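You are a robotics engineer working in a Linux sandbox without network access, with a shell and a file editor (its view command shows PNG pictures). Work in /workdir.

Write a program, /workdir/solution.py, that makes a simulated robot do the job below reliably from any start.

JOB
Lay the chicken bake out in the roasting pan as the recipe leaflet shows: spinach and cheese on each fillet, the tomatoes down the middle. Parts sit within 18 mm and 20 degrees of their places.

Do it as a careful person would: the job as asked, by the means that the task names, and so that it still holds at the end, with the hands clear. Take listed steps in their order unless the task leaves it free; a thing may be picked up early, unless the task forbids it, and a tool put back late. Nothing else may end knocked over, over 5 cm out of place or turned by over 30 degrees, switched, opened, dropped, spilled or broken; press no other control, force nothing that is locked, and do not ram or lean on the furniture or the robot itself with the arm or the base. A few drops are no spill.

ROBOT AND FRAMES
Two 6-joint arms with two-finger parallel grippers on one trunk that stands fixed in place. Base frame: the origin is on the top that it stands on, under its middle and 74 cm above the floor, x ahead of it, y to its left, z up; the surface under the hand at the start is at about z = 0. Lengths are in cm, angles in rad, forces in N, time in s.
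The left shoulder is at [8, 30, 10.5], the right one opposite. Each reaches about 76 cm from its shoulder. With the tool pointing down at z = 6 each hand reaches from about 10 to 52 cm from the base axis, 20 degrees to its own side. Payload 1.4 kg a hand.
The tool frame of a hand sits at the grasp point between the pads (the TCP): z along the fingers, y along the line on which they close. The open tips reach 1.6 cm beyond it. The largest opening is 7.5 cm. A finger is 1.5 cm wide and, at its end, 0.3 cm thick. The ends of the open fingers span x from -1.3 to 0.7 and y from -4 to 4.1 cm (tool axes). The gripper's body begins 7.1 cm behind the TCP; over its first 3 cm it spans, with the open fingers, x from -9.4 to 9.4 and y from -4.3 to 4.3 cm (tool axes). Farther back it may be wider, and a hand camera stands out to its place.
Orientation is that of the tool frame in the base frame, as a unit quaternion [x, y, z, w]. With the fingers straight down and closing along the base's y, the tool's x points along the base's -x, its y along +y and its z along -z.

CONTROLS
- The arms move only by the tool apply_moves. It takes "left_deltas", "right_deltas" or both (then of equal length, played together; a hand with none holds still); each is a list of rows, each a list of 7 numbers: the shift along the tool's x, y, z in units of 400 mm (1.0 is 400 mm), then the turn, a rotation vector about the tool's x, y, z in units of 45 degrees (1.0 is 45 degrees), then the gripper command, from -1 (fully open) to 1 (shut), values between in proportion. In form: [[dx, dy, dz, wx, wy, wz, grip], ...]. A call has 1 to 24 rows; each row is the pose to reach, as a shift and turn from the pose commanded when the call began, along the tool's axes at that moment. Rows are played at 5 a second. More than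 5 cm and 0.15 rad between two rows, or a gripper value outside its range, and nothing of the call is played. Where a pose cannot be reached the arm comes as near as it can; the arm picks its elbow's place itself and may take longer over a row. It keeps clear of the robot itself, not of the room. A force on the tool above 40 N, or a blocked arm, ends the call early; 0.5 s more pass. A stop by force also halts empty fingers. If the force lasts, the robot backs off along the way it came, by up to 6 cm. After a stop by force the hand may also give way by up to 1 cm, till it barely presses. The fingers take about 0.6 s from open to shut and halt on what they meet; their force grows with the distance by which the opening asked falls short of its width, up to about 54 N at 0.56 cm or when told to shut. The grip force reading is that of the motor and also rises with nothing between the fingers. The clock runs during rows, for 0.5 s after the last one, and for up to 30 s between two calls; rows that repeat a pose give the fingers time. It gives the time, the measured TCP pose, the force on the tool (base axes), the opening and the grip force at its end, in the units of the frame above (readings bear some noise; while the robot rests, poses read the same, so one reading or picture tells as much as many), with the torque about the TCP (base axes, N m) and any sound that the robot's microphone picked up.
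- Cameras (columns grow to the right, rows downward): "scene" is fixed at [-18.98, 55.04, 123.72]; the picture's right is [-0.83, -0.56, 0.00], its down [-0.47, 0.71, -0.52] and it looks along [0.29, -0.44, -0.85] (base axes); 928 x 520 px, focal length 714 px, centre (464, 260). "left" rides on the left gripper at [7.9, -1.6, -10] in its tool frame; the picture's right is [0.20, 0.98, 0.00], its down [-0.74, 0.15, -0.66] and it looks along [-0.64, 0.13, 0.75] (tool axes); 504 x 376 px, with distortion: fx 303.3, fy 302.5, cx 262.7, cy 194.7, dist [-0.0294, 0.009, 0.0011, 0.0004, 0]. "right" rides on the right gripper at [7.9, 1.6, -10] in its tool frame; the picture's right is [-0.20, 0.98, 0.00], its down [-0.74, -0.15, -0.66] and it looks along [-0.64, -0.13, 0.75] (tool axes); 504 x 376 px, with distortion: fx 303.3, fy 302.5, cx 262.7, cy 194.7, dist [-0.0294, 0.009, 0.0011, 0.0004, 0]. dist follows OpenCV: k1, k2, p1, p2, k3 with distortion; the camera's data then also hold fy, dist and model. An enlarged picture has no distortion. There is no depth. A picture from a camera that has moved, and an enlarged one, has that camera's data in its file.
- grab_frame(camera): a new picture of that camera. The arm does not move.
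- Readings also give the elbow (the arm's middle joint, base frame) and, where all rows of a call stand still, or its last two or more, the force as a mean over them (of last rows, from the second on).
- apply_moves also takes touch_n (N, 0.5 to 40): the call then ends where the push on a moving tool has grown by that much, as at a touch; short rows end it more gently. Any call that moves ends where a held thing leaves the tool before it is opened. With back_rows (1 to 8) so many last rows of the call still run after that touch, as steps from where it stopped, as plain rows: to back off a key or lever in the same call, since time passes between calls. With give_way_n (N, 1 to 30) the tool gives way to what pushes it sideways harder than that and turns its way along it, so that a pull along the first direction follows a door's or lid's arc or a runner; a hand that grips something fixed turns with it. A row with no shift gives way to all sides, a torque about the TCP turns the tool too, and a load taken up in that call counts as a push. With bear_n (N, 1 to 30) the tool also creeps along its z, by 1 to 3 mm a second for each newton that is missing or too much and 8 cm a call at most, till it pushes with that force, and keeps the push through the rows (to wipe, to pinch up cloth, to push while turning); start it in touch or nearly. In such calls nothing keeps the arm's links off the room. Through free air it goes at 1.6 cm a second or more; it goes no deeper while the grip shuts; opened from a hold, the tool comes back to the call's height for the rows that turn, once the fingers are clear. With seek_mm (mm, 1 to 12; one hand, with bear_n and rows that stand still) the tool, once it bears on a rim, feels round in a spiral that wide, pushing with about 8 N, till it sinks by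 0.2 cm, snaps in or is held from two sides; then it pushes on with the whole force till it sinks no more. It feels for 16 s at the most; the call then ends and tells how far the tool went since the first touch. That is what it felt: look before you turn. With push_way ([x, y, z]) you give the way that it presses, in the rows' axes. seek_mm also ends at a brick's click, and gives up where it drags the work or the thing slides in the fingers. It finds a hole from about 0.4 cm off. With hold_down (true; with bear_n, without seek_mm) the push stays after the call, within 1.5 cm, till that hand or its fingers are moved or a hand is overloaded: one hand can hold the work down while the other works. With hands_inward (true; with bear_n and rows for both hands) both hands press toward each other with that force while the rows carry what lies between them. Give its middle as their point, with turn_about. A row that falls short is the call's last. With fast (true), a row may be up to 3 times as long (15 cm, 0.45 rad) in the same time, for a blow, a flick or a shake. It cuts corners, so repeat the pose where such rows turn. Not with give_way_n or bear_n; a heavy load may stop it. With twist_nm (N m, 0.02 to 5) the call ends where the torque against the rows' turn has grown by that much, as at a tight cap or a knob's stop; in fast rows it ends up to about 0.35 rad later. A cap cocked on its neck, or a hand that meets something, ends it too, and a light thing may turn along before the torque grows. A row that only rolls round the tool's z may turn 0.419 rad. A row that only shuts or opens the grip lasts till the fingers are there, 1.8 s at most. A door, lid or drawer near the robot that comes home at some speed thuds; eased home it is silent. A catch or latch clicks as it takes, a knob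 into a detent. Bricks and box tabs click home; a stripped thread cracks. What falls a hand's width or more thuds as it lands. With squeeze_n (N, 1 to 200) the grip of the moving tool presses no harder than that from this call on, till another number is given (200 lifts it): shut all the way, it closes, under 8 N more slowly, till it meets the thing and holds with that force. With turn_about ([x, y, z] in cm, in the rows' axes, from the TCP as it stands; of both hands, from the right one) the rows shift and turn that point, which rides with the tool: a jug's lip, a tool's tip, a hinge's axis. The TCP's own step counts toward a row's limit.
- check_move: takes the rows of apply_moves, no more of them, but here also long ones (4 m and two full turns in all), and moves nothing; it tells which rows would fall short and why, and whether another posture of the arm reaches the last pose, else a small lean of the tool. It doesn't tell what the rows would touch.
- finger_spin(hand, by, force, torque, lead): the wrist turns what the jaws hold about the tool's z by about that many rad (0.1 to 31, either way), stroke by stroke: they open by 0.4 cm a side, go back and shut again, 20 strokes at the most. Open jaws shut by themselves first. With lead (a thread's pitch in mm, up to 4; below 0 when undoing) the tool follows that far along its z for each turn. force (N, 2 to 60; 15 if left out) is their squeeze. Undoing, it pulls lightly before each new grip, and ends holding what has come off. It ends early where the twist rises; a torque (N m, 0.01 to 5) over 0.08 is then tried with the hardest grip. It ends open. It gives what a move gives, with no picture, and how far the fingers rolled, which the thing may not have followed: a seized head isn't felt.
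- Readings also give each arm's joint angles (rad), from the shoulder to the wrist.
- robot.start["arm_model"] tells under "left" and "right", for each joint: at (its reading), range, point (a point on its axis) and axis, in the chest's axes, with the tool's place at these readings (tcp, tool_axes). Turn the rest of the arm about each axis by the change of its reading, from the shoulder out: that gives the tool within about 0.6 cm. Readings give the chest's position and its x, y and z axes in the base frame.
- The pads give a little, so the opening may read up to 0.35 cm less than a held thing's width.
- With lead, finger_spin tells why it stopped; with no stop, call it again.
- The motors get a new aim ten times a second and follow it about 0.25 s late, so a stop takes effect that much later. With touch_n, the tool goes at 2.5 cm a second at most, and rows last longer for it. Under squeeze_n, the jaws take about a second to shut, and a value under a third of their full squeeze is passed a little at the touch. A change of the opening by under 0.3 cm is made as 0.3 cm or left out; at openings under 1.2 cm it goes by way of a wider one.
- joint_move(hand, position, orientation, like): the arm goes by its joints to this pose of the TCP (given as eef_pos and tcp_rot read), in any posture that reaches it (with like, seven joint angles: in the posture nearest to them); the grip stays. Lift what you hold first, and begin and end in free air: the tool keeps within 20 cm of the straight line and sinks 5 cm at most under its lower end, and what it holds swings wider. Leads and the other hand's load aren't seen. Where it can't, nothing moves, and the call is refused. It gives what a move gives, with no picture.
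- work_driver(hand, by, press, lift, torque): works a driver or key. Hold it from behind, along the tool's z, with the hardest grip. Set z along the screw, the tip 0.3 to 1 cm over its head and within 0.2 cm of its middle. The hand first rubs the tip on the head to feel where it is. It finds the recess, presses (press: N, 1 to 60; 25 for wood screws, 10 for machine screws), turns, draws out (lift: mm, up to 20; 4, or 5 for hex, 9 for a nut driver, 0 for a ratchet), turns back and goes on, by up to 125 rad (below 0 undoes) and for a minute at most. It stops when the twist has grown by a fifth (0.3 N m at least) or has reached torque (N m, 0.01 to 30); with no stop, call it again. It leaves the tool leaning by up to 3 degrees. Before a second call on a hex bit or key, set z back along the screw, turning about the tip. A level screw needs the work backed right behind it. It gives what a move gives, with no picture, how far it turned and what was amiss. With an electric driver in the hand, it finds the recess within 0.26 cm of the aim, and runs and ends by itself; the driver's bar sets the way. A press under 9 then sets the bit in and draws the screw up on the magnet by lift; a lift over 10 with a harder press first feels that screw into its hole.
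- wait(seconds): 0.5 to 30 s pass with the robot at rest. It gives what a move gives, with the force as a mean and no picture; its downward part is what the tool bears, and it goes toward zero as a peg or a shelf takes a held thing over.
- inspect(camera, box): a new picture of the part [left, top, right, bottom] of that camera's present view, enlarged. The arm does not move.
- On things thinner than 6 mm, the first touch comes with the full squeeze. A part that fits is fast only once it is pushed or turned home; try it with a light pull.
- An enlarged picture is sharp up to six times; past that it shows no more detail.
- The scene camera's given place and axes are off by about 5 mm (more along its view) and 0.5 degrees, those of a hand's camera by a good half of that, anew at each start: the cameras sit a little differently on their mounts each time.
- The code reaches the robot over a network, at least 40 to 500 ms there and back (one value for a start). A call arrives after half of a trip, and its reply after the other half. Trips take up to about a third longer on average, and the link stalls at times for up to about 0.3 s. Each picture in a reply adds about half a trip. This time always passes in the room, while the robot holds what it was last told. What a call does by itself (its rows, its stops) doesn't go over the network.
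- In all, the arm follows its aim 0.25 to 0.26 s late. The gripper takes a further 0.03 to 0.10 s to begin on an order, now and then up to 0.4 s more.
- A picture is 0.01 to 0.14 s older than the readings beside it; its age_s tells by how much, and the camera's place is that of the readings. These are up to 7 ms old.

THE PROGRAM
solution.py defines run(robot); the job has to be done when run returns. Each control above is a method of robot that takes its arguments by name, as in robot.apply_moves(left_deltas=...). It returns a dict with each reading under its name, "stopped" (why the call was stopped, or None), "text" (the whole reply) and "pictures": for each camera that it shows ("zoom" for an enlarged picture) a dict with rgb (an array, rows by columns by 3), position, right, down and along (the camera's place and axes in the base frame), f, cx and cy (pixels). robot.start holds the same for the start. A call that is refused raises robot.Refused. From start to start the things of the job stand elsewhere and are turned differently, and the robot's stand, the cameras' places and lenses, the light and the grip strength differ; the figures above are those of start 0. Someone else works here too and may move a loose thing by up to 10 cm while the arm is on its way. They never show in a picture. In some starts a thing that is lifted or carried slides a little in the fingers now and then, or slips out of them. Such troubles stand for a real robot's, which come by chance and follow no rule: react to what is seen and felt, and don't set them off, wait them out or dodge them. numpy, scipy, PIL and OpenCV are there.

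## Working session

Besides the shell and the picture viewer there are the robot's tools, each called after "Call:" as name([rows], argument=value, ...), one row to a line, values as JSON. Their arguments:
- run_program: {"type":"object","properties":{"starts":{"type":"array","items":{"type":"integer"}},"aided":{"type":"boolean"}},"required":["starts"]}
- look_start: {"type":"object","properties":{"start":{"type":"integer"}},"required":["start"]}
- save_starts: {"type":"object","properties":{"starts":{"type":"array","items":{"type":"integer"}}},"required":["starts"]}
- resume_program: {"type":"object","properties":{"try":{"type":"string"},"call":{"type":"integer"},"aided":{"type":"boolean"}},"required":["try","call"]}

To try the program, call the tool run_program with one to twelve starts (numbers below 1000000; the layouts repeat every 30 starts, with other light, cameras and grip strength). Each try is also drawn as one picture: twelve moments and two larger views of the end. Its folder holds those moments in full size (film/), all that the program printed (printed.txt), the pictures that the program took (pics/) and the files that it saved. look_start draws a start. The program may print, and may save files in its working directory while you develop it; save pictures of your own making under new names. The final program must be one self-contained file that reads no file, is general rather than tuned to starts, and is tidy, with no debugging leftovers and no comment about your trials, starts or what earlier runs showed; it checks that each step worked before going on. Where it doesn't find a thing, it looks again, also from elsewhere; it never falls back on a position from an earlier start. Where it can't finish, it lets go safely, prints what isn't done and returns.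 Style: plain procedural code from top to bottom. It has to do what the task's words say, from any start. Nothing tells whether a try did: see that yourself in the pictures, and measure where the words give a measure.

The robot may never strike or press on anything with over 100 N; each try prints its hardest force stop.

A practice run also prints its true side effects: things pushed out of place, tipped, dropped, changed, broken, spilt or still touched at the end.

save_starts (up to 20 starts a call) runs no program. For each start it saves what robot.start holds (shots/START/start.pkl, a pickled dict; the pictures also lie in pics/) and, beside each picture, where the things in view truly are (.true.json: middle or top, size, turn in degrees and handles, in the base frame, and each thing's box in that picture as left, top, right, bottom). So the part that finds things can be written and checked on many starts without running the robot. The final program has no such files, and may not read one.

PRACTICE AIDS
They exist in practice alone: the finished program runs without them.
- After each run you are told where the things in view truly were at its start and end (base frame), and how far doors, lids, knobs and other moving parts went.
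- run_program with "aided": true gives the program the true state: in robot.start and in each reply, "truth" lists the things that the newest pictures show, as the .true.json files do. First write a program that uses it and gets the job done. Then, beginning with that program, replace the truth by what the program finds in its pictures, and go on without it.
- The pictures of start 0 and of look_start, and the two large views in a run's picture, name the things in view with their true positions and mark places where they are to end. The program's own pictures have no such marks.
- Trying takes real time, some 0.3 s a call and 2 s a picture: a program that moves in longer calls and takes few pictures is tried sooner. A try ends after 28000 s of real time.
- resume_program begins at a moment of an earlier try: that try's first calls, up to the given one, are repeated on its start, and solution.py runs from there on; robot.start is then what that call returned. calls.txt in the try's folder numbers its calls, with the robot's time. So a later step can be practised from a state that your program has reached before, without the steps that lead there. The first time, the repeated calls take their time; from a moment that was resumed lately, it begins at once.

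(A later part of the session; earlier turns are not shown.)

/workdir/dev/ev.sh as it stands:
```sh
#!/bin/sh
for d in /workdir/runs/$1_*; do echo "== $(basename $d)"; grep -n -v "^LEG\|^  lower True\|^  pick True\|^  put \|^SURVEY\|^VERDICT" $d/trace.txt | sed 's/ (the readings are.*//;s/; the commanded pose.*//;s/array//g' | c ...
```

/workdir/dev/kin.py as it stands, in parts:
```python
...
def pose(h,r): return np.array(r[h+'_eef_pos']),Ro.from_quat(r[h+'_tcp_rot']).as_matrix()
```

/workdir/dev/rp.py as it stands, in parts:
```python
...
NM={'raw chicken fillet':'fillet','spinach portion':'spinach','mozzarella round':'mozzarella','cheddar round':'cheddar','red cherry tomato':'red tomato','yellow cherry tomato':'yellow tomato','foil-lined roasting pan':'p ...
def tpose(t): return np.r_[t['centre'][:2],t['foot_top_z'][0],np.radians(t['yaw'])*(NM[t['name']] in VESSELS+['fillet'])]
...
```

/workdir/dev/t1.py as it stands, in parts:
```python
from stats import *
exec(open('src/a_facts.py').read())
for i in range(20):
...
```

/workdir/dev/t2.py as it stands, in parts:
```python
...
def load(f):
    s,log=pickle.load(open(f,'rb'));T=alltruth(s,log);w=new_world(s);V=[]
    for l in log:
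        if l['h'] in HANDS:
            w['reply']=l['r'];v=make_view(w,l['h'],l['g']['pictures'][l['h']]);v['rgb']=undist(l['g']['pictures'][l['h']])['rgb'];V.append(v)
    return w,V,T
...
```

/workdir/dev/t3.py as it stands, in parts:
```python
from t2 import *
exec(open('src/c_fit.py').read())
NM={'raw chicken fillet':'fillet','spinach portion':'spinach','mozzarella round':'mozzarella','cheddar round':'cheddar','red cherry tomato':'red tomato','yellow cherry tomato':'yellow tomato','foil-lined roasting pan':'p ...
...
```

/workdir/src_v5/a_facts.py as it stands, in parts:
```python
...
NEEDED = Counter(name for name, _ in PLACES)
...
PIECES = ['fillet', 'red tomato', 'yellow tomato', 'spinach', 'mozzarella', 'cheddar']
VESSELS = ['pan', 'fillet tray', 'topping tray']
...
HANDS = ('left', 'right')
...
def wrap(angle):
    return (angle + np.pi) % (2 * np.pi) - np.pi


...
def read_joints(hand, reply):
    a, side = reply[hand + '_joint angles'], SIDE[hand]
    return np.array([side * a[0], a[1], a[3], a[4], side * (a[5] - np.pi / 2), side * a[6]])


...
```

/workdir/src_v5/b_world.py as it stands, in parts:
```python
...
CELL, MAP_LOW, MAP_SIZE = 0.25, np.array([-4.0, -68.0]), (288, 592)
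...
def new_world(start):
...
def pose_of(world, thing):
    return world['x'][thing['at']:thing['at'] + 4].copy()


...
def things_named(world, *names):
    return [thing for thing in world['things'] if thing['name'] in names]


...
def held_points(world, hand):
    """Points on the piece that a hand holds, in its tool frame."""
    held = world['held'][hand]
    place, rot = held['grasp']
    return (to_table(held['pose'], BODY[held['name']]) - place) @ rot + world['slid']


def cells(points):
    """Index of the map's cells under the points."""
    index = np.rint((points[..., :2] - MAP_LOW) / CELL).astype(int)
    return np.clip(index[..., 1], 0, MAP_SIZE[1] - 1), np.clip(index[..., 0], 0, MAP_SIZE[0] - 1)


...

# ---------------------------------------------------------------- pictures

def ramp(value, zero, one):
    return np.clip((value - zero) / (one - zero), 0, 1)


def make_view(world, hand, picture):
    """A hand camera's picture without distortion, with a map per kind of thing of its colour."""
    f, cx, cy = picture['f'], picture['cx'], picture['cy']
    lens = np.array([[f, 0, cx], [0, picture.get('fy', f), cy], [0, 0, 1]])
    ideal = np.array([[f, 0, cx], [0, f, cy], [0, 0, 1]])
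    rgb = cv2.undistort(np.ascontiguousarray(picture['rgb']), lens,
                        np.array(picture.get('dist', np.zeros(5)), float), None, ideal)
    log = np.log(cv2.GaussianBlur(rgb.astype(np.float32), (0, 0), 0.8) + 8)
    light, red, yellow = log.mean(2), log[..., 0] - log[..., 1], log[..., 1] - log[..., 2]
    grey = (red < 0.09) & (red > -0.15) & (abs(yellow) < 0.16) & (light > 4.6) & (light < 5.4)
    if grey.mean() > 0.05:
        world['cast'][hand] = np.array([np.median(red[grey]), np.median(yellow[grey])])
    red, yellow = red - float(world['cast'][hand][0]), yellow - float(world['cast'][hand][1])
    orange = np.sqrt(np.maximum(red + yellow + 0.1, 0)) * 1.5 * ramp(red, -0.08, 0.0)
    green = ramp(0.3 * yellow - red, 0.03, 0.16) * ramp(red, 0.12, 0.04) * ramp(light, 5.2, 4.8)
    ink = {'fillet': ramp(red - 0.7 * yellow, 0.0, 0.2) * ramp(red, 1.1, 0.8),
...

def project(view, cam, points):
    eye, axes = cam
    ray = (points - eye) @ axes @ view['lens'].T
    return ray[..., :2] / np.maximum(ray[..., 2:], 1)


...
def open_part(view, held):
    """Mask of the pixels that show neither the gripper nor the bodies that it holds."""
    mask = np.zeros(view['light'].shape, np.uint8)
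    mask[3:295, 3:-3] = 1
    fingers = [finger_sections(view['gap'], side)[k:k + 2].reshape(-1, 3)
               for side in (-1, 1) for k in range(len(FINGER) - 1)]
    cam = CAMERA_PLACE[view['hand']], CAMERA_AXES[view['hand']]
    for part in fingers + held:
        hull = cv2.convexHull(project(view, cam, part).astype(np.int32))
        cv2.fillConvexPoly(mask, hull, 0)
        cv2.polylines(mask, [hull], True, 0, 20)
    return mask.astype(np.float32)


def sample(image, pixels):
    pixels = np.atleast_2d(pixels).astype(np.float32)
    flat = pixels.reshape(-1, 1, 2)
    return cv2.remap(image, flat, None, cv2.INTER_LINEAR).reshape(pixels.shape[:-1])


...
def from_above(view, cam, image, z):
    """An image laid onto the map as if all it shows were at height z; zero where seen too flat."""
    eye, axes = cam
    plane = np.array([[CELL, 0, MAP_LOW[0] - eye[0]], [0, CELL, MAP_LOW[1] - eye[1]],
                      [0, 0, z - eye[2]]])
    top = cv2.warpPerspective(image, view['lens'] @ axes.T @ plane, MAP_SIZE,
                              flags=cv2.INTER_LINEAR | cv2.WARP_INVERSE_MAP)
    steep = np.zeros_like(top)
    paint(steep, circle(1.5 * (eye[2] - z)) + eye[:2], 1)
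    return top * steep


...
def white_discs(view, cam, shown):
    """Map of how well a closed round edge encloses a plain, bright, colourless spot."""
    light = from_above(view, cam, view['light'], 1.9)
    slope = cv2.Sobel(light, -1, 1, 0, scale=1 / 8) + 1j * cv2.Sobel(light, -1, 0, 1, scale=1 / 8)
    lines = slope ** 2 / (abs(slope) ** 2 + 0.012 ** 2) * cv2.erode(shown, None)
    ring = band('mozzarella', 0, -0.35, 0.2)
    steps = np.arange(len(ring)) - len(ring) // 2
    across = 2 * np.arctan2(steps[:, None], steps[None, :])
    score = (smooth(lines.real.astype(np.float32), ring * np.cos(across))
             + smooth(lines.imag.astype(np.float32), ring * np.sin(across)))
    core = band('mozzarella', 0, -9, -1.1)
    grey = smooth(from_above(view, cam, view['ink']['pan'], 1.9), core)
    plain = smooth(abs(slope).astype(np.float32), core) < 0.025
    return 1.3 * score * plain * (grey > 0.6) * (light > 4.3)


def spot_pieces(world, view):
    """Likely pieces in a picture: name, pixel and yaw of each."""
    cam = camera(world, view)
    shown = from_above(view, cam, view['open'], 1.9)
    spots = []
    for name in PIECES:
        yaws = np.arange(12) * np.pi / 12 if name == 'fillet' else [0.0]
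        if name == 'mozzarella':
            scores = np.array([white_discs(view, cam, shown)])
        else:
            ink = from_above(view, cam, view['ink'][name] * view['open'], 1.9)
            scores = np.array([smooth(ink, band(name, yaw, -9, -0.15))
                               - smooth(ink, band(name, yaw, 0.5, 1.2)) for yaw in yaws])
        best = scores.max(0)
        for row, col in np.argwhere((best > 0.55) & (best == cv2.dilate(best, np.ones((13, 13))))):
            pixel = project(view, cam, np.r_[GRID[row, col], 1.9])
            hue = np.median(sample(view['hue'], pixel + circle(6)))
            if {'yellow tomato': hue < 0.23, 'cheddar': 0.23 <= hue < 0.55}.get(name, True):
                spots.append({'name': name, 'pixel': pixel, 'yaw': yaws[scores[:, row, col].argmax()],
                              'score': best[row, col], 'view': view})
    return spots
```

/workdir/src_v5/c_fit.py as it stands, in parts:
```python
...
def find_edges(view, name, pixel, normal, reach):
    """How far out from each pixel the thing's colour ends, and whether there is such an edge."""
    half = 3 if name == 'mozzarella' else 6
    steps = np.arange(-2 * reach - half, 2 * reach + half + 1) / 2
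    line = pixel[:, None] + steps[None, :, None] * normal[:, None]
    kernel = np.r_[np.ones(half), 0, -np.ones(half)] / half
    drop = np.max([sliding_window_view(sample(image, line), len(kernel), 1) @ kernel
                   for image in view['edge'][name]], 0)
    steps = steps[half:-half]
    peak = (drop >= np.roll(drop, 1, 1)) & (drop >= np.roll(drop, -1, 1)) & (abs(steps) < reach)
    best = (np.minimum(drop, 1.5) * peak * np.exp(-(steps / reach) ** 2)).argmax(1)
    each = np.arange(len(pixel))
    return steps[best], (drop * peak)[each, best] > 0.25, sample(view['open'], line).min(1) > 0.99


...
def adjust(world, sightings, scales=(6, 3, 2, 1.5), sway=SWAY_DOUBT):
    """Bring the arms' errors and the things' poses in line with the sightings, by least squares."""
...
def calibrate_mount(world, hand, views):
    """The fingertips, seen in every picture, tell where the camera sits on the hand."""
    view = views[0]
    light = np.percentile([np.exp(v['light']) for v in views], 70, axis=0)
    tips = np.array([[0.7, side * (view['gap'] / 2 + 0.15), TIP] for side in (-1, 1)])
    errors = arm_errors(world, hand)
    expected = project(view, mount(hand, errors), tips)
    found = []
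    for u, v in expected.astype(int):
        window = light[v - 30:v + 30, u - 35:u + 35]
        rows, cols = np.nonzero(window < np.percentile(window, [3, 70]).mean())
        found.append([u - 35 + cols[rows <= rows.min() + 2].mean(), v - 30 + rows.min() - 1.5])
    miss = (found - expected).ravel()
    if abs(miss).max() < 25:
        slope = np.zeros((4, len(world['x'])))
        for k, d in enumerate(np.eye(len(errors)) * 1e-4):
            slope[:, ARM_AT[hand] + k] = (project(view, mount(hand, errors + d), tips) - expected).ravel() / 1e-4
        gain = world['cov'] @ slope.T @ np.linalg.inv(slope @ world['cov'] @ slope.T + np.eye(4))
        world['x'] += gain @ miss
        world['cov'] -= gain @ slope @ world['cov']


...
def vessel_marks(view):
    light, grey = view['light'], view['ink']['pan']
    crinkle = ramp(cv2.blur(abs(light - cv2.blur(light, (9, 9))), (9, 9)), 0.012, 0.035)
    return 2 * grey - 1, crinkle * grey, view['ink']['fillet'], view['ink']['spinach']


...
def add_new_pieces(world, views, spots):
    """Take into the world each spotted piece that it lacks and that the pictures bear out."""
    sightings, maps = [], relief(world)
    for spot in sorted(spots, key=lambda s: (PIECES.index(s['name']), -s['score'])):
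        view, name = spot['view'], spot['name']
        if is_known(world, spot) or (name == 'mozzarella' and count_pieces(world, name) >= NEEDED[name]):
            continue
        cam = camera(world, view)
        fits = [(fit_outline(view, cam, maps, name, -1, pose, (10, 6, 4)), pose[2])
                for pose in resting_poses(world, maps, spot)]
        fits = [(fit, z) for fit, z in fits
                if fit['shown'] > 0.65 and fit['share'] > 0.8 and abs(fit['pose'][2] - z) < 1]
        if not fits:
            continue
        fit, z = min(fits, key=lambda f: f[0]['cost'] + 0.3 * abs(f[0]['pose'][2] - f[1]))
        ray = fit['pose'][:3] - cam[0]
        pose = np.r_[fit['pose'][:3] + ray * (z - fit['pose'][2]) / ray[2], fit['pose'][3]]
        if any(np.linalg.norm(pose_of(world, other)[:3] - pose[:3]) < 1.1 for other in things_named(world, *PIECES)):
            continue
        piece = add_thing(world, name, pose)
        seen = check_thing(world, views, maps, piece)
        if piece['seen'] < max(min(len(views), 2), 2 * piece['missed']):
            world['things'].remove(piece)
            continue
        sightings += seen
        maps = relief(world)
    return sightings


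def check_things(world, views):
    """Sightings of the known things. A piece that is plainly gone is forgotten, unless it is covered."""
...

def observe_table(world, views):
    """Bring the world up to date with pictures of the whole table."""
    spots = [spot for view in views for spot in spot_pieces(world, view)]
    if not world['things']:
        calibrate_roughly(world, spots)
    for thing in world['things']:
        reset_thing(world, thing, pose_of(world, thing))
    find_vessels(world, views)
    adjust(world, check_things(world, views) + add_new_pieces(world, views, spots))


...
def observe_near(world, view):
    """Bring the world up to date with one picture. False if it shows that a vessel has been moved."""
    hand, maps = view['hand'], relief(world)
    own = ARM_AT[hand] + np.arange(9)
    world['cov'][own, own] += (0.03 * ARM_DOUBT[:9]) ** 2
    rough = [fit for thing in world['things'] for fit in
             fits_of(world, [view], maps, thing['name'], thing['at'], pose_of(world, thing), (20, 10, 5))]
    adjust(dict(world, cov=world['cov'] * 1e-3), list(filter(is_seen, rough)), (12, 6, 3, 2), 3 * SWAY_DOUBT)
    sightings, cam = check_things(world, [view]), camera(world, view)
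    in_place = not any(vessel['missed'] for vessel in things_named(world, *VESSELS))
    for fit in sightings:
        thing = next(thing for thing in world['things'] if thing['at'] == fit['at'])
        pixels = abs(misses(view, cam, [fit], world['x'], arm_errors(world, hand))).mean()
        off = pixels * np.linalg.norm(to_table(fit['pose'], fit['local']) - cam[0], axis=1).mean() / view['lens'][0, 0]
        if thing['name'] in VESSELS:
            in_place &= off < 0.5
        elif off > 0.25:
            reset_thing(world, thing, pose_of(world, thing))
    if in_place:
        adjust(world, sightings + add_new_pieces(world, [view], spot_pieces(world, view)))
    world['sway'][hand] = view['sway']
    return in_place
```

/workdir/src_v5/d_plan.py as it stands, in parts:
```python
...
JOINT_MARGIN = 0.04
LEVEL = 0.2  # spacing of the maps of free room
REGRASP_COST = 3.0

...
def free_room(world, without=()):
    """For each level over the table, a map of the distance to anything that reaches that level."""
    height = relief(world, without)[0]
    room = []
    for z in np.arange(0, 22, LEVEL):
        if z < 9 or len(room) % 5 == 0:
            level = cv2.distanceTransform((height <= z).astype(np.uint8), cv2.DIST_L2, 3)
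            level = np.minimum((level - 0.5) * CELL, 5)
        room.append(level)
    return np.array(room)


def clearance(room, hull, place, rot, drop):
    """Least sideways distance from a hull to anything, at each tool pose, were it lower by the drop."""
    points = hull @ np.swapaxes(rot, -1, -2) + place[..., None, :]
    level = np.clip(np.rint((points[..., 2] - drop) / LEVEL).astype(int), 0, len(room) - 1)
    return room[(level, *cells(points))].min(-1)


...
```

Call:
run_program(starts=[0,1,3,5,6,7,8,10,12,13,15,17], aided=true)

```text
start 0: the program ran to its end; ended at 1515 s after 1133 calls; force stops 0; side effects: none; picture: runs/017_start0/film.png
truly, at the start (base frame, cm): foil-lined roasting pan middle [31.3, -7.6, 2.0], turned -87.0 degrees; raw chicken fillet middle [35.3, 30.3, 1.5], turned 7.0 degrees; spinach portion middle [42.3, -30.3, 1.2], turned -90.0 degrees; mozzarella round middle [42.4, -36.0, 1.2], turned -93.0 degrees; red cherry tomato middle [28.9, -44.7, 1.7], turned -90.0 degrees; raw chicken fillet middle [37.0, 21.5, 1.5], turned -165.0 degrees; spinach portion middle [35.6, -30.3, 1.2], turned -40.0 degrees; cheddar round middle [28.9, -37.7, 1.2], turned -90.0 degrees; yellow cherry tomato middle [44.6, -45.3, 1.7], turned -38.0 degrees; raw chicken fillet middle [21.9, 27.7, 1.5], turned 15.0 degrees; spinach portion middle [28.9, -30.3, 1.2], turned 10.0 degrees; yellow cherry tomato middle [33.4, -43.7, 1.7], turned 11.0 degrees; raw chicken fillet middle [23.7, 18.8, 1.5], turned -173.0 degrees; spinach portion middle [22.2, -30.3, 1.2], turned 60.0 degrees; mozzarella round middle [35.6, -37.7, 1.2], turned -90.0 degrees; steel tray middle [32.3, -37.5, 0.6], turned -90.0 degrees
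truly, at the end (base frame, cm): foil-lined roasting pan middle [31.3, -7.6, 2.0], turned -87.0 degrees; raw chicken fillet middle [36.6, -1.0, 1.5], turned -87.0 degrees; spinach portion middle [25.7, -0.9, 3.4], turned -66.0 degrees; mozzarella round middle [26.0, -14.4, 5.0], turned -45.0 degrees; red cherry tomato middle [31.8, -17.3, 1.7], turned -26.0 degrees; raw chicken fillet middle [37.0, -14.1, 1.5], turned -88.0 degrees; spinach portion middle [36.9, -13.8, 3.4], turned 15.0 degrees; cheddar round middle [37.1, -13.8, 5.0], turned -43.0 degrees; yellow cherry tomato middle [31.8, -10.7, 1.7], turned -22.0 degrees; raw chicken fillet middle [25.6, -1.2, 1.5], turned -86.0 degrees; spinach portion middle [36.6, -1.1, 3.4], turned 59.0 degrees; cheddar round middle [25.7, -1.1, 5.0], turned 35.0 degrees; yellow cherry tomato middle [31.3, -4.1, 1.7], turned 67.0 degrees; raw chicken fillet middle [25.8, -14.6, 1.5], turned -88.0 degrees; spinach portion middle [25.7, -14.5, 3.4], turned 124.0 degrees; mozzarella round middle [36.5, -1.0, 5.0], turned -34.0 degrees
The chicken bake is laid out.
VERDICT ['red tomato unlisted'] worst 0.5 cm 1 deg {'survey': 2, 'leg': 18, 'relay': 2} fz 5 cpu 181

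start 1: the simulator could not run this start; take another

start 3: the simulator could not run this start; take another

start 5: the simulator could not run this start; take another

start 6: the simulator could not run this start; take another

start 7: the program ran to its end; ended at 1682 s after 1038 calls; force stops 0; side effects: none; picture: runs/017_start7/film.png
truly, at the start (base frame, cm): foil-lined roasting pan middle [36.4, 3.2, 2.0], turned -97.0 degrees; raw chicken fillet middle [41.5, 37.4, 1.5], turned -3.0 degrees; spinach portion middle [47.3, -20.3, 1.2], turned -90.0 degrees; mozzarella round middle [47.3, -27.7, 1.2], turned -90.0 degrees; red cherry tomato middle [34.5, -32.8, 1.7], turned -10.0 degrees; raw chicken fillet middle [41.7, 28.4, 1.5], turned -175.0 degrees; spinach portion middle [40.6, -20.3, 1.2], turned -40.0 degrees; cheddar round middle [27.8, -27.9, 1.2], turned 123.0 degrees; yellow cherry tomato middle [49.4, -35.8, 1.7], turned -13.0 degrees; raw chicken fillet middle [27.9, 37.2, 1.5], turned 5.0 degrees; spinach portion middle [33.9, -20.3, 1.2], turned 10.0 degrees; cheddar round middle [27.0, -34.0, 1.2], turned -74.0 degrees; yellow cherry tomato middle [40.6, -34.7, 1.7], turned -90.0 degrees; raw chicken fillet middle [25.2, 27.3, 1.5], turned -68.0 degrees; mozzarella round middle [40.6, -27.7, 1.2], turned -90.0 degrees; red cherry tomato middle [15.7, -34.4, 1.3], turned 51.0 degrees
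truly, at the end (base frame, cm): foil-lined roasting pan middle [36.4, 3.2, 2.0], turned -97.0 degrees; raw chicken fillet middle [30.0, -2.3, 1.5], turned -97.0 degrees; spinach portion middle [32.0, 10.6, 3.4], turned -107.0 degrees; mozzarella round middle [30.6, -2.4, 5.0], turned -40.0 degrees; red cherry tomato middle [37.7, 13.0, 1.7], turned 23.0 degrees; raw chicken fillet middle [31.6, 10.6, 1.5], turned -98.0 degrees; spinach portion middle [30.1, -2.3, 3.4], turned -7.0 degrees; yellow cherry tomato middle [36.1, 0.1, 1.7], turned 20.0 degrees; raw chicken fillet middle [42.7, 8.9, 1.5], turned -96.0 degrees; spinach portion middle [43.2, 8.8, 3.4], turned -61.0 degrees; cheddar round middle [31.7, 10.9, 5.0], turned -113.0 degrees; yellow cherry tomato middle [36.7, 6.7, 1.7], turned 77.0 degrees; raw chicken fillet middle [40.9, -4.0, 1.5], turned -97.0 degrees; mozzarella round middle [42.9, 8.8, 5.0], turned -130.0 degrees; white tray middle [34.8, 32.8, 0.6], turned -89.0 degrees; steel tray middle [37.3, -27.5, 0.6], turned -90.0 degrees
The chicken bake is laid out.
VERDICT OK worst 0.6 cm 1 deg {'survey': 2, 'leg': 16} fz 4 cpu 172

start 8: the simulator could not run this start; take another

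start 10: the program ran to its end; ended at 1317 s after 1109 calls; force stops 0; side effects: none; picture: runs/017_start10/film.png
truly, at the start (base frame, cm): foil-lined roasting pan middle [33.0, 4.0, 2.0], turned -99.0 degrees; raw chicken fillet middle [39.5, 39.3, 1.5], turned -5.0 degrees; spinach portion middle [47.3, -20.3, 1.2], turned -90.0 degrees; mozzarella round middle [47.3, -27.7, 1.2], turned -90.0 degrees; red cherry tomato middle [33.9, -34.7, 1.7], turned -90.0 degrees; raw chicken fillet middle [40.8, 30.8, 1.5], turned -177.0 degrees; spinach portion middle [40.6, -20.3, 1.2], turned -40.0 degrees; cheddar round middle [33.2, -29.3, 1.2], turned 161.0 degrees; yellow cherry tomato middle [53.7, -37.6, 1.3], turned 12.0 degrees; raw chicken fillet middle [25.9, 39.5, 1.5], turned 3.0 degrees; spinach portion middle [33.9, -20.3, 1.2], turned 10.0 degrees; cheddar round middle [16.0, -25.7, 0.8], turned -106.0 degrees; yellow cherry tomato middle [40.6, -34.7, 1.7], turned -90.0 degrees; raw chicken fillet middle [25.7, 30.5, 1.5], turned 175.0 degrees; spinach portion middle [27.2, -20.3, 1.2], turned 60.0 degrees; mozzarella round middle [40.9, -29.4, 1.2], turned -160.0 degrees
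truly, at the end (base frame, cm): foil-lined roasting pan middle [33.0, 4.0, 2.0], turned -99.0 degrees; raw chicken fillet middle [39.6, 9.5, 1.5], turned -99.0 degrees; spinach portion middle [37.6, -3.1, 3.4], turned -66.0 degrees; mozzarella round middle [26.7, -1.3, 5.0], turned -6.0 degrees; red cherry tomato middle [34.5, 14.0, 1.7], turned -74.0 degrees; raw chicken fillet middle [28.5, 11.4, 1.5], turned -99.0 degrees; spinach portion middle [26.5, -1.7, 3.4], turned 0.0 degrees; cheddar round middle [37.5, -3.1, 5.0], turned -159.0 degrees; yellow cherry tomato middle [32.6, 0.8, 1.7], turned 36.0 degrees; raw chicken fillet middle [26.5, -1.5, 1.5], turned -100.0 degrees; spinach portion middle [28.3, 11.4, 3.4], turned 154.0 degrees; cheddar round middle [28.3, 11.4, 5.0], turned -108.0 degrees; yellow cherry tomato middle [33.4, 7.3, 1.7], turned 118.0 degrees; raw chicken fillet middle [37.5, -3.3, 1.5], turned -100.0 degrees; spinach portion middle [39.7, 9.4, 3.4], turned -61.0 degrees; mozzarella round middle [39.4, 9.3, 5.0], turned 63.0 degrees
The chicken bake is laid out.
VERDICT ['red tomato unlisted'] worst 0.3 cm 1 deg {'survey': 2, 'leg': 19, 'relay': 1, 'nopick': 2, 'gone': 2, 'new': 2} fz 9 cpu 187

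start 12: the program did not end by itself; ended at 159 s after 154 calls; force stops 0; side effects: none; picture: runs/017_start12/film.png
truly, at the start (base frame, cm): foil-lined roasting pan middle [32.9, 14.2, 2.0], turned -84.0 degrees; raw chicken fillet middle [40.9, 50.9, 1.5], turned 6.0 degrees; spinach portion middle [47.3, -10.3, 1.2], turned -90.0 degrees; mozzarella round middle [47.3, -17.7, 1.2], turned -90.0 degrees; red cherry tomato middle [33.9, -24.7, 1.7], turned -90.0 degrees; raw chicken fillet middle [42.5, 42.1, 1.5], turned -166.0 degrees; spinach portion middle [40.6, -10.3, 1.2], turned -40.0 degrees; cheddar round middle [33.9, -17.7, 1.2], turned -90.0 degrees; yellow cherry tomato middle [49.3, -24.0, 1.7], turned 129.0 degrees; spinach portion middle [33.9, -10.3, 1.2], turned 10.0 degrees; cheddar round middle [10.6, -17.6, 0.8], turned -148.0 degrees; yellow cherry tomato middle [40.6, -24.7, 1.7], turned -90.0 degrees; raw chicken fillet middle [29.1, 39.7, 1.5], turned -174.0 degrees; spinach portion middle [26.0, -13.0, 1.2], turned 28.0 degrees; mozzarella round middle [40.6, -17.7, 1.2], turned -90.0 degrees; red cherry tomato middle [27.2, -24.7, 1.7], turned -90.0 degrees
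truly, at the end (base frame, cm): foil-lined roasting pan middle [32.9, 14.2, 2.0], turned -84.0 degrees; raw chicken fillet middle [40.9, 50.9, 1.5], turned 6.0 degrees; spinach portion middle [47.3, -10.3, 1.2], turned -90.0 degrees; mozzarella round middle [47.3, -17.7, 1.2], turned -90.0 degrees; red cherry tomato middle [33.9, -24.7, 1.7], turned -90.0 degrees; raw chicken fillet middle [42.5, 42.1, 1.5], turned -166.0 degrees; spinach portion middle [40.6, -10.3, 1.2], turned -40.0 degrees; cheddar round middle [33.9, -17.7, 1.2], turned -90.0 degrees; yellow cherry tomato middle [49.3, -24.0, 1.7], turned 129.0 degrees; raw chicken fillet middle [27.5, 48.5, 1.5], turned 14.0 degrees; spinach portion middle [33.9, -10.3, 1.2], turned 10.0 degrees; cheddar round middle [10.6, -17.6, 0.8], turned -148.0 degrees; yellow cherry tomato middle [40.6, -24.7, 1.7], turned -90.0 degrees; raw chicken fillet middle [29.1, 39.7, 1.5], turned -174.0 degrees; spinach portion middle [26.0, -13.0, 1.2], turned 28.0 degrees; mozzarella round middle [40.6, -17.7, 1.2], turned -90.0 degrees

start 13: the program ran to its end; ended at 1560 s after 1125 calls; force stops 0; side effects: none; picture: runs/017_start13/film.png
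truly, at the start (base frame, cm): foil-lined roasting pan middle [31.6, -2.0, 2.0], turned -23.0 degrees; raw chicken fillet middle [39.2, 35.2, 1.5], turned 7.0 degrees; spinach portion middle [46.4, -26.0, 1.2], turned -92.0 degrees; mozzarella round middle [46.1, -33.4, 1.2], turned -92.0 degrees; red cherry tomato middle [35.2, -39.3, 1.7], turned -178.0 degrees; raw chicken fillet middle [40.9, 26.4, 1.5], turned -165.0 degrees; spinach portion middle [39.7, -25.8, 1.2], turned -42.0 degrees; cheddar round middle [32.8, -32.9, 1.2], turned -92.0 degrees; yellow cherry tomato middle [48.5, -40.5, 1.7], turned -26.0 degrees; raw chicken fillet middle [25.8, 32.5, 1.5], turned 15.0 degrees; spinach portion middle [33.0, -25.6, 1.2], turned 8.0 degrees; cheddar round middle [26.1, -32.7, 1.2], turned -92.0 degrees; yellow cherry tomato middle [40.2, -38.4, 1.7], turned -134.0 degrees; raw chicken fillet middle [27.6, 23.7, 1.5], turned -173.0 degrees; spinach portion middle [25.4, -26.4, 1.2], turned -61.0 degrees; mozzarella round middle [39.5, -33.2, 1.2], turned -92.0 degrees
truly, at the end (base frame, cm): foil-lined roasting pan middle [31.6, -2.0, 2.0], turned -23.0 degrees; raw chicken fillet middle [27.9, 5.7, 1.5], turned -23.0 degrees; spinach portion middle [23.5, -4.3, 3.4], turned -60.0 degrees; mozzarella round middle [35.2, -9.5, 5.0], turned -52.0 degrees; red cherry tomato middle [22.5, 2.0, 1.7], turned -98.0 degrees; raw chicken fillet middle [23.5, -4.5, 1.5], turned -23.0 degrees; spinach portion middle [39.5, 0.8, 3.4], turned 86.0 degrees; cheddar round middle [40.0, 0.4, 5.0], turned 61.0 degrees; yellow cherry tomato middle [34.6, -3.2, 1.7], turned 30.0 degrees; raw chicken fillet middle [35.2, -9.4, 1.5], turned -23.0 degrees; spinach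 portion middle [27.6, 6.0, 3.4], turned 55.0 degrees; cheddar round middle [23.5, -4.3, 5.0], turned -28.0 degrees; yellow cherry tomato middle [28.6, -0.4, 1.7], turned -39.0 degrees; raw chicken fillet middle [39.7, 0.6, 1.5], turned -23.0 degrees; spinach portion middle [35.2, -9.4, 3.4], turned -37.0 degrees; mozzarella round middle [27.7, 6.0, 5.0], turned -28.0 degrees
The chicken bake is laid out.
VERDICT ['red tomato unlisted'] worst 0.4 cm 0 deg {'survey': 2, 'leg': 18, 'relay': 2} fz 4 cpu 182

start 15: the program did not end by itself; ended at 170 s after 150 calls; force stops 0; side effects: none; picture: runs/017_start15/film.png
truly, at the start (base frame, cm): foil-lined roasting pan middle [38.7, 12.5, 2.0], turned -93.0 degrees; raw chicken fillet middle [39.6, 50.1, 1.5], turned 11.0 degrees; spinach portion middle [47.3, -10.3, 1.2], turned -90.0 degrees; mozzarella round middle [47.3, -17.7, 1.2], turned -90.0 degrees; red cherry tomato middle [32.7, -23.1, 1.7], turned -63.0 degrees; raw chicken fillet middle [41.9, 41.4, 1.5], turned -161.0 degrees; spinach portion middle [40.6, -10.3, 1.2], turned -40.0 degrees; cheddar round middle [35.2, -16.9, 1.2], turned 171.0 degrees; yellow cherry tomato middle [47.3, -24.7, 1.7], turned -90.0 degrees; raw chicken fillet middle [26.4, 46.7, 1.5], turned 19.0 degrees; cheddar round middle [11.7, -16.0, 0.8], turned 47.0 degrees; yellow cherry tomato middle [40.6, -24.7, 1.7], turned -90.0 degrees; raw chicken fillet middle [28.7, 38.0, 1.5], turned -169.0 degrees; spinach portion middle [25.3, -8.9, 1.2], turned -97.0 degrees; mozzarella round middle [40.6, -17.7, 1.2], turned -90.0 degrees; red cherry tomato middle [27.2, -24.7, 1.7], turned -90.0 degrees
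truly, at the end (base frame, cm): foil-lined roasting pan middle [38.7, 12.5, 2.0], turned -93.0 degrees; raw chicken fillet middle [39.6, 50.1, 1.5], turned 11.0 degrees; spinach portion middle [47.3, -10.3, 1.2], turned -90.0 degrees; mozzarella round middle [47.3, -17.7, 1.2], turned -90.0 degrees; red cherry tomato middle [32.7, -23.1, 1.7], turned -63.0 degrees; raw chicken fillet middle [41.9, 41.4, 1.5], turned -161.0 degrees; spinach portion middle [40.6, -10.3, 1.2], turned -40.0 degrees; cheddar round middle [35.2, -16.9, 1.2], turned 171.0 degrees; yellow cherry tomato middle [47.3, -24.7, 1.7], turned -90.0 degrees; raw chicken fillet middle [26.4, 46.7, 1.5], turned 19.0 degrees; spinach portion middle [33.9, -10.3, 1.2], turned 10.0 degrees; cheddar round middle [11.7, -16.0, 0.8], turned 47.0 degrees; yellow cherry tomato middle [40.6, -24.7, 1.7], turned -90.0 degrees; raw chicken fillet middle [28.7, 38.0, 1.5], turned -169.0 degrees; spinach portion middle [25.3, -8.9, 1.2], turned -97.0 degrees; mozzarella round middle [40.6, -17.7, 1.2], turned -90.0 degrees

start 17: the simulator could not run this start; take another
```

```bash
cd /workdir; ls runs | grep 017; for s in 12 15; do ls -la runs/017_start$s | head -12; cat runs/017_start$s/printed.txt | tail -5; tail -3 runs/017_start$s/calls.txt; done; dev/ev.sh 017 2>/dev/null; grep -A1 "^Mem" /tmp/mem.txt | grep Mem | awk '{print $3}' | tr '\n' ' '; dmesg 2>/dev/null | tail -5
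```

```text
017_start0
017_start1
017_start10
017_start12
017_start13
017_start15
017_start17
017_start3
017_start5
017_start6
017_start7
017_start8
total 1552
drwxr-xr-x  4 agent agent    4096 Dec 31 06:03 .
drwxr-xr-x 52 agent agent    4096 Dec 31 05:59 ..
-rw-r--r--  1 agent agent    3154 Jan  1  1970 calls.txt
drwxr-xr-x  2 agent agent    4096 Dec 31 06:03 film
-rw-r--r--  1 agent agent 1479566 Jan  1  1970 film.png
drwxr-xr-x  2 agent agent    4096 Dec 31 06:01 pics
-rw-r--r--  1 agent agent       0 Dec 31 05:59 printed.txt
-rw-r--r--  1 agent agent   83915 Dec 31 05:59 solution.py
152 155.3 s apply_moves
153 155.4 s check_move
154 158.8 s apply_moves
total 1488
drwxr-xr-x  4 agent agent    4096 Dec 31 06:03 .
drwxr-xr-x 52 agent agent    4096 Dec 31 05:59 ..
-rw-r--r--  1 agent agent    3069 Jan  1  1970 calls.txt
drwxr-xr-x  2 agent agent    4096 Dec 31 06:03 film
-rw-r--r--  1 agent agent 1416883 Jan  1  1970 film.png
drwxr-xr-x  2 agent agent    4096 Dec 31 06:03 pics
-rw-r--r--  1 agent agent       0 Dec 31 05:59 printed.txt
-rw-r--r--  1 agent agent   83915 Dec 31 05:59 solution.py
148 168.2 s apply_moves
149 169.6 s wait
150 170.0 s grab_frame
== 017_start0
== 017_start1
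== 017_start10
8:  LOOK call 201 gone [] new [('fillet', ([25.77, 30.6 ,  0.4 ,  3.05]), '[ 0.1  0.1 -0. ] -0')] stale False []
84:  LOOK call 895 gone [('cheddar', ([ 15.54, -25.82,   0.03,  -0.  ]), '[-2.4  5.1  0. ]')] new [] stale False []
85:  pick False gap 5.11 seen 0 err [-2.4  5.1  0. ]
87:  LOOK call 903 gone [('cheddar', ([ 15.53, -25.84,   0.02,   0.  ]), '[-2.4  5.1  0. ]')] new [('cheddar', ([ 17.31, -31.03,   0.01,   0.  ]), '[-0.6 -0.1  0. ]')] stale False []
88:  pick False gap 7.49 seen 0 err [-2.4  5.1  0. ]
== 017_start12
== 017_start13
== 017_start15
== 017_start17
== 017_start3
== 017_start5
== 017_start6
== 017_start7
== 017_start8
1200 2116 2545 2709 2619 2665 2562 2690 2710 2635 2657 2628 2596 2603 2605 2761 2783 2626 2802 2273 1909 1195 362 357 321 324 297 295 296 296 371 377 358 376 378 1189 433 576 676 620 392 1186 2999 3700 3856 3907 3900 3900 1738 1788 1803 1779 1763 1734 1795 1788 1757 1857 1896 1913 
```

```bash
cd /workdir; grep SURVEY runs/017_start10/trace.txt | head -1 | tr ';' '\n' | grep "fille\|ched"; python - <<'E'
def sub(f,a,b):
    s=open(f).read(); assert s.count(a)==1,(f,a,s.count(a)); open(f,'w').write(s.replace(a,b))
A='src/a_facts.py';B='src/b_world.py';C='src/c_fit.py';D='src/d_plan.py';E='src/e_job.py'
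s=open(B).read();a=s.index("    log = np.log(cv2.GaussianBlur");b=s.index("def project(")
s=s[:a]+'''    log = np.log(cv2.GaussianBlur(rgb[:OPEN_ROWS].astype(np.float32), (0, 0), 0.8) + 8)
    light, red, yellow = log.mean(2), log[..., 0] - log[..., 1], log[..., 1] - log[..., 2]
    grey = (red < 0.09) & (red > -0.15) & (abs(yellow) < 0.16) & (light > 4.6) & (light < 5.4)
    if grey.mean() > 0.06:
        world['cast'][hand] = np.array([np.median(red[grey]), np.median(yellow[grey])])
    red, yellow = red - float(world['cast'][hand][0]), yellow - float(world['cast'][hand][1])
    green = ramp(0.3 * yellow - red, 0.03, 0.16) * ramp(red, 0.12, 0.04) * ramp(light, 5.2, 4.8)
    green = cv2.morphologyEx(green, cv2.MORPH_CLOSE, np.ones((5, 5)))
    images = {
        'light': light, 'hue': red / np.maximum(yellow, 0.1),
        'pink': ramp(red - 0.7 * yellow, 0.0, 0.2) * ramp(red, 1.1, 0.8),
        'red': ramp(red - 0.5 * yellow, 0.25, 0.7),
        'orange': np.sqrt(np.maximum(red + yellow + 0.1, 0)) * 1.5 * ramp(red, -0.08, 0.0),
        'green': green, 'dark green': green - cv2.morphologyEx(light, cv2.MORPH_OPEN, np.ones((5, 5))),
        'cream': yellow * ramp(yellow, 0.3, 0.15), 'grey': ramp(red + yellow, 0.35, 0.1),
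    }
    view = {key: image.astype(np.float16) for key, image in images.items()}
    view.update(hand=hand, q=read_joints(hand, world['reply']), sway=np.zeros(6), lens=ideal,
                gap=world['reply'][hand + '_finger_gap'])
    view['open'] = open_part(view, [held_points(world, hand)] if world['held'][hand] else [])
    return view


'''+s[b:]
s=s.replace('''# ---------------------------------------------------------------- pictures
''','''# ---------------------------------------------------------------- pictures

OPEN_ROWS = 298  # the gripper's body fills the rest of a hand camera's picture

# The image in which each thing stands out, and those, with their gains, that fall off at its edge.
COLOUR = {'fillet': 'pink', 'red tomato': 'red', 'yellow tomato': 'orange', 'cheddar': 'orange',
          'spinach': 'green', **dict.fromkeys(VESSELS, 'grey')}
EDGES = {**{name: [(colour, 1)] for name, colour in COLOUR.items()}, 'spinach': [('dark green', 0.6)],
         'mozzarella': [('light', 6), ('light', -3.5), ('cream', 10)]}

''')
s=s.replace('''with a map per kind of thing of its colour."""''','''as images of how strongly it shows each colour."""''')
s=s.replace("    mask[3:295, 3:-3] = 1\n","    mask[3:-3, 3:-3] = 1\n").replace("    return mask.astype(np.float32)\n","    return mask\n")
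s=s.replace("cv2.remap(image, flat,","cv2.remap(image.astype(np.float32), flat,")
s=s.replace("cv2.warpPerspective(image, view","cv2.warpPerspective(image.astype(np.float32), view")
s=s.replace("view['ink']['pan']","view['grey']").replace("view['ink'][name] * view['open']","view[COLOUR[name]] * view['open']")
open(B,'w').write(s)
sub(C,"""    drop = np.max([sliding_window_view(sample(image, line), len(kernel), 1) @ kernel
                   for image in view['edge'][name]], 0)""","""    drop = np.max([gain * sliding_window_view(sample(view[image], line), len(kernel), 1) @ kernel
                   for image, gain in EDGES[name]], 0)""")
sub(C,"np.exp(v['light'])","np.exp(v['light'], dtype=np.float32)")
sub(C,"    light, grey = view['light'], view['ink']['pan']\n","    light, grey = view['light'].astype(np.float32), view['grey']\n")
sub(C,"view['ink']['fillet'], view['ink']['spinach']","view['pink'], view['green']")
sub(C,"""        if any(np.linalg.norm(pose_of(world, other)[:3] - pose[:3]) < 1.1 for other in things_named(world, *PIECES)):
            continue
""","")
sub(C,"""def observe_table(""","""def merge_doubles(world):
    \"\"\"Of two pieces that have come to lie at one place, keep the one seen more often.\"\"\"
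    kept = []
    for piece in sorted(things_named(world, *PIECES), key=lambda piece: -piece['seen']):
        place = pose_of(world, piece)[:3]
        if any(np.linalg.norm(place - other) < 1.0 for other in kept):
            world['things'].remove(piece)
        kept.append(place)


def observe_table(""")
sub(C,"""    adjust(world, check_things(world, views) + add_new_pieces(world, views, spots))
""","""    for _ in range(2):
        adjust(world, check_things(world, views) + add_new_pieces(world, views, spots))
        merge_doubles(world)
""")
sub(C,"""        adjust(world, sightings + add_new_pieces(world, [view], spot_pieces(world, view)))
""","""        adjust(world, sightings + add_new_pieces(world, [view], spot_pieces(world, view)))
        merge_doubles(world)
""")
sub(D,"""    room = []
    for z in np.arange(0, 22, LEVEL):
        if z < 9 or len(room) % 5 == 0:
            level = cv2.distanceTransform((height <= z).astype(np.uint8), cv2.DIST_L2, 3)
            level = np.minimum((level - 0.5) * CELL, 5)
        room.append(level)
    return np.array(room)
""","""    room = np.empty((len(LEVELS), *height.shape), np.float16)
    for k, z in enumerate(LEVELS):
        distance = cv2.distanceTransform((height <= z).astype(np.uint8), cv2.DIST_L2, 3)
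        room[k] = np.minimum((distance - 0.5) * CELL, 5)
    return room
""")
sub(D,"LEVEL = 0.2  # spacing of the maps of free room\n","LEVELS = np.r_[np.arange(0, 9, 0.2), np.arange(9, 22)]  # heights of the maps of free room\n")
sub(D,"""    level = np.clip(np.rint((points[..., 2] - drop) / LEVEL).astype(int), 0, len(room) - 1)
    return room[(level, *cells(points))].min(-1)""","""    level = np.searchsorted(LEVELS[1:], points[..., 2] - drop + 0.1)
    return room[(level, *cells(points))].min(-1).astype(float)""")
E
dev/build.sh; cd dev; cat > sv.py <<'E'
from rp import *
import time,resource
for run in sys.argv[1:]:
    s,log=pickle.load(open(f'/workdir/runs/{run}/log.pkl','rb'));w=new_world(s);V=[];T={}
    for k,kw,r in log:
        if k=='grab_frame':
            h=kw['camera'];p=dict(r['pictures'][h]);p['rgb']=cv2.imdecode(p['rgb'],1);V.append(make_view(w,h,p))
            for t in r.get('truth') or []:
                if t['name'] in NM: T[NM[t['name']],tuple(t['centre'])]=tpose(t)
            if len(V)==32: break
        elif 'left_eef_pos' in r: w['reply']=r
    del log;t0=time.time()
    for h in HANDS: calibrate_mount(w,h,[v for v in V if v['hand']==h])
    observe_table(w,V);bad=[];E=[]
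    for t in w['things']:
        p=pose_of(w,t);c=[q for (n,_),q in T.items() if n==t['name']]
        e=min([np.linalg.norm(q[:3]-p[:3])+3*abs(wrap(q[3]-p[3]))*(t['name']=='fillet') for q in c]+[99]);E.append(e)
        if e>.6: bad.append((t['name'],p.round(1),round(e,1)))
    print(run,dict(Counter(t['name'] for t in things_named(w,*PIECES))-NEEDED),dict(NEEDED-Counter(t['name'] for t in w['things'])),len(w['things']),'err %.2f'%np.median(E),bad,'minseen',min(t['seen'] for t in w['things']),'%.0fs'%(time.time()-t0),resource.getrusage(0).ru_maxrss//1024,'MB',flush=True);del V
E
(python sv.py 017_start10 017_start0 017_start7 017_start13 016_start2 > f1.txt 2>&1 & python sv.py 016_start14 016_start4 016_start9 016_start11 016_start19 > f2.txt 2>&1; wait); cat f1.txt f2.txt
```

```text
 fille 32.6 34.9 -0.0 -91 (12/0)
 fille 39.6 39.2 0.4 -5 (8/0)
 fille 40.9 30.7 0.4 -177 (7/1)
 fille 26.0 39.6 0.4 3 (3/0)
 chedd 32.8 -29.6 0.4 (6/0)
 chedd 15.5 -25.9 0.0 (5/1)
 chedd 15.5 -25.9 0.0 (5/1) leaflet [52.25 16.5   0.    0.  ] [-0.4 -0.3  0.3  0.9  1.4  2. ] [-0.8  0.  -0.1 -3.9 -1.7  1.9]
017_start10 {} {} 19 err 0.53 [('fillet tray', array([32.6, 34.9, -0.1, -1.6]), 99), ('topping tray', array([ 36.8, -27.8,  -0. ,  -1.6]), 99), ('red tomato', array([ 17.7, -37.1,   0. ,  -0. ]), np.float64(16.4)), ('yellow tomato', array([ 40.1, -35.1,   0.4,   0. ]), np.float64(0.6)), ('yellow tomato', array([ 53.1, -38.1,   0. ,   0. ]), np.float64(0.8))] minseen 4 32s 279 MB
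017_start0 {} {} 19 err 0.25 [] minseen 3 33s 280 MB
017_start7 {} {} 19 err 0.09 [('fillet tray', array([34.8, 32.8, -0.1, -1.6]), 99), ('topping tray', array([ 37.3, -27.6,  -0. ,  -1.6]), 99)] minseen 3 31s 280 MB
017_start13 {} {} 19 err 0.19 [('fillet tray', array([33.3, 29.5, -0.1, -1.4]), 99), ('topping tray', array([ 36.1, -33.1,  -0. ,  -1.6]), 99), ('red tomato', array([ 23.1, -43. ,   0.4,  -0. ]), np.float64(12.6))] minseen 3 32s 280 MB
016_start2 {} {} 19 err 0.13 [('fillet tray', array([32.8, 32.1, -0.1, -1.3]), 99), ('topping tray', array([ 37.3, -27.6,  -0.1,  -1.6]), 99), ('red tomato', array([ 27.2, -34.8,   0.4,   0. ]), np.float64(5.7))] minseen 4 28s 290 MB
016_start14 {} {} 19 err 0.09 [('fillet tray', array([36.4, 33.8, -0.1, -1.5]), 99), ('topping tray', array([ 37.3, -27.5,  -0. ,  -1.6]), 99), ('red tomato', array([ 13.4, -36.7,  -0. ,  -0. ]), np.float64(20.6))] minseen 4 32s 297 MB
016_start4 {} {} 19 err 0.18 [('fillet tray', array([34.1, 46.3, -0.1, -1.3]), 99), ('topping tray', array([ 37.4, -17.4,  -0.1,  -1.6]), 99)] minseen 2 33s 297 MB
016_start9 {} {} 19 err 0.20 [('fillet tray', array([37.2, 52.2, -0.1, -1.6]), 99), ('topping tray', array([37.1, -7.5, -0. , -1.6]), 99), ('red tomato', array([  9.7, -17.1,   0.1,  -0. ]), np.float64(24.4))] minseen 4 30s 299 MB
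016_start11 {} {} 19 err 0.14 [('fillet tray', array([33.8, 33.6, -0.1, -1.7]), 99), ('topping tray', array([ 37.3, -27.6,  -0. ,  -1.6]), 99), ('red tomato', array([ 27.3, -34.8,   0.4,   0. ]), np.float64(6.6))] minseen 2 30s 299 MB
016_start19 {} {} 19 err 0.09 [('fillet tray', array([34.6, 32.7, -0.1, -1.5]), 99), ('topping tray', array([ 37.2, -28.1,  -0. ,  -1.6]), 99), ('red tomato', array([ 27.2, -35.3,   0.4,  -0. ]), np.float64(6.6))] minseen 4 29s 299 MB
```

```bash
cd /workdir && ls && ls runs && wc -l src/*.py solution.py && cat dev/build.sh && cat dev/ev.sh && free -m
```

```text
dev
pics
runs
shots
solution.py
src
src_v1
src_v2
src_v3
src_v4
src_v5
start0
002_start1
003_start16
004_start16
005_start10
005_start14
005_start4
005_start9
006_start0
006_start13
006_start17
006_start2
006_start5
006_start9
007_start10
007_start12
007_start13
007_start16
007_start2
007_start4
007_start9
008_start16
009_start16
010_start16
011_start16
012_start0
012_start2
012_start4
012_start9
013_start0
014_start0
014_start13
015_start13
016_start11
016_start14
016_start19
016_start2
016_start4
016_start9
017_start0
017_start1
017_start10
017_start12
017_start13
017_start15
017_start17
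017_start3
017_start5
017_start6
017_start7
017_start8
   203 src/a_facts.py
   328 src/b_world.py
   414 src/c_fit.py
   258 src/d_plan.py
   446 src/e_job.py
  1743 solution.py
  3392 total
#!/bin/sh
cd /workdir
if [ "$1" = final ]; then cat src/[a-e]_*.py > solution.py; else cat src/[a-e]_*.py dev/debug.py > solution.py; fi
python -c "import solution"
#!/bin/sh
for d in /workdir/runs/$1_*; do echo "== $(basename $d)"; grep -n -v "^LEG\|^  lower True\|^  pick True\|^  put \|^SURVEY\|^VERDICT" $d/trace.txt | sed 's/ (the readings are.*//;s/; the commanded pose.*//;s/array//g' | cut -c1-${2:-200}; done
               total        used        free      shared  buff/cache   available
Mem:            3984         281        3790          13          72        3702
Swap:              0           0           0
```

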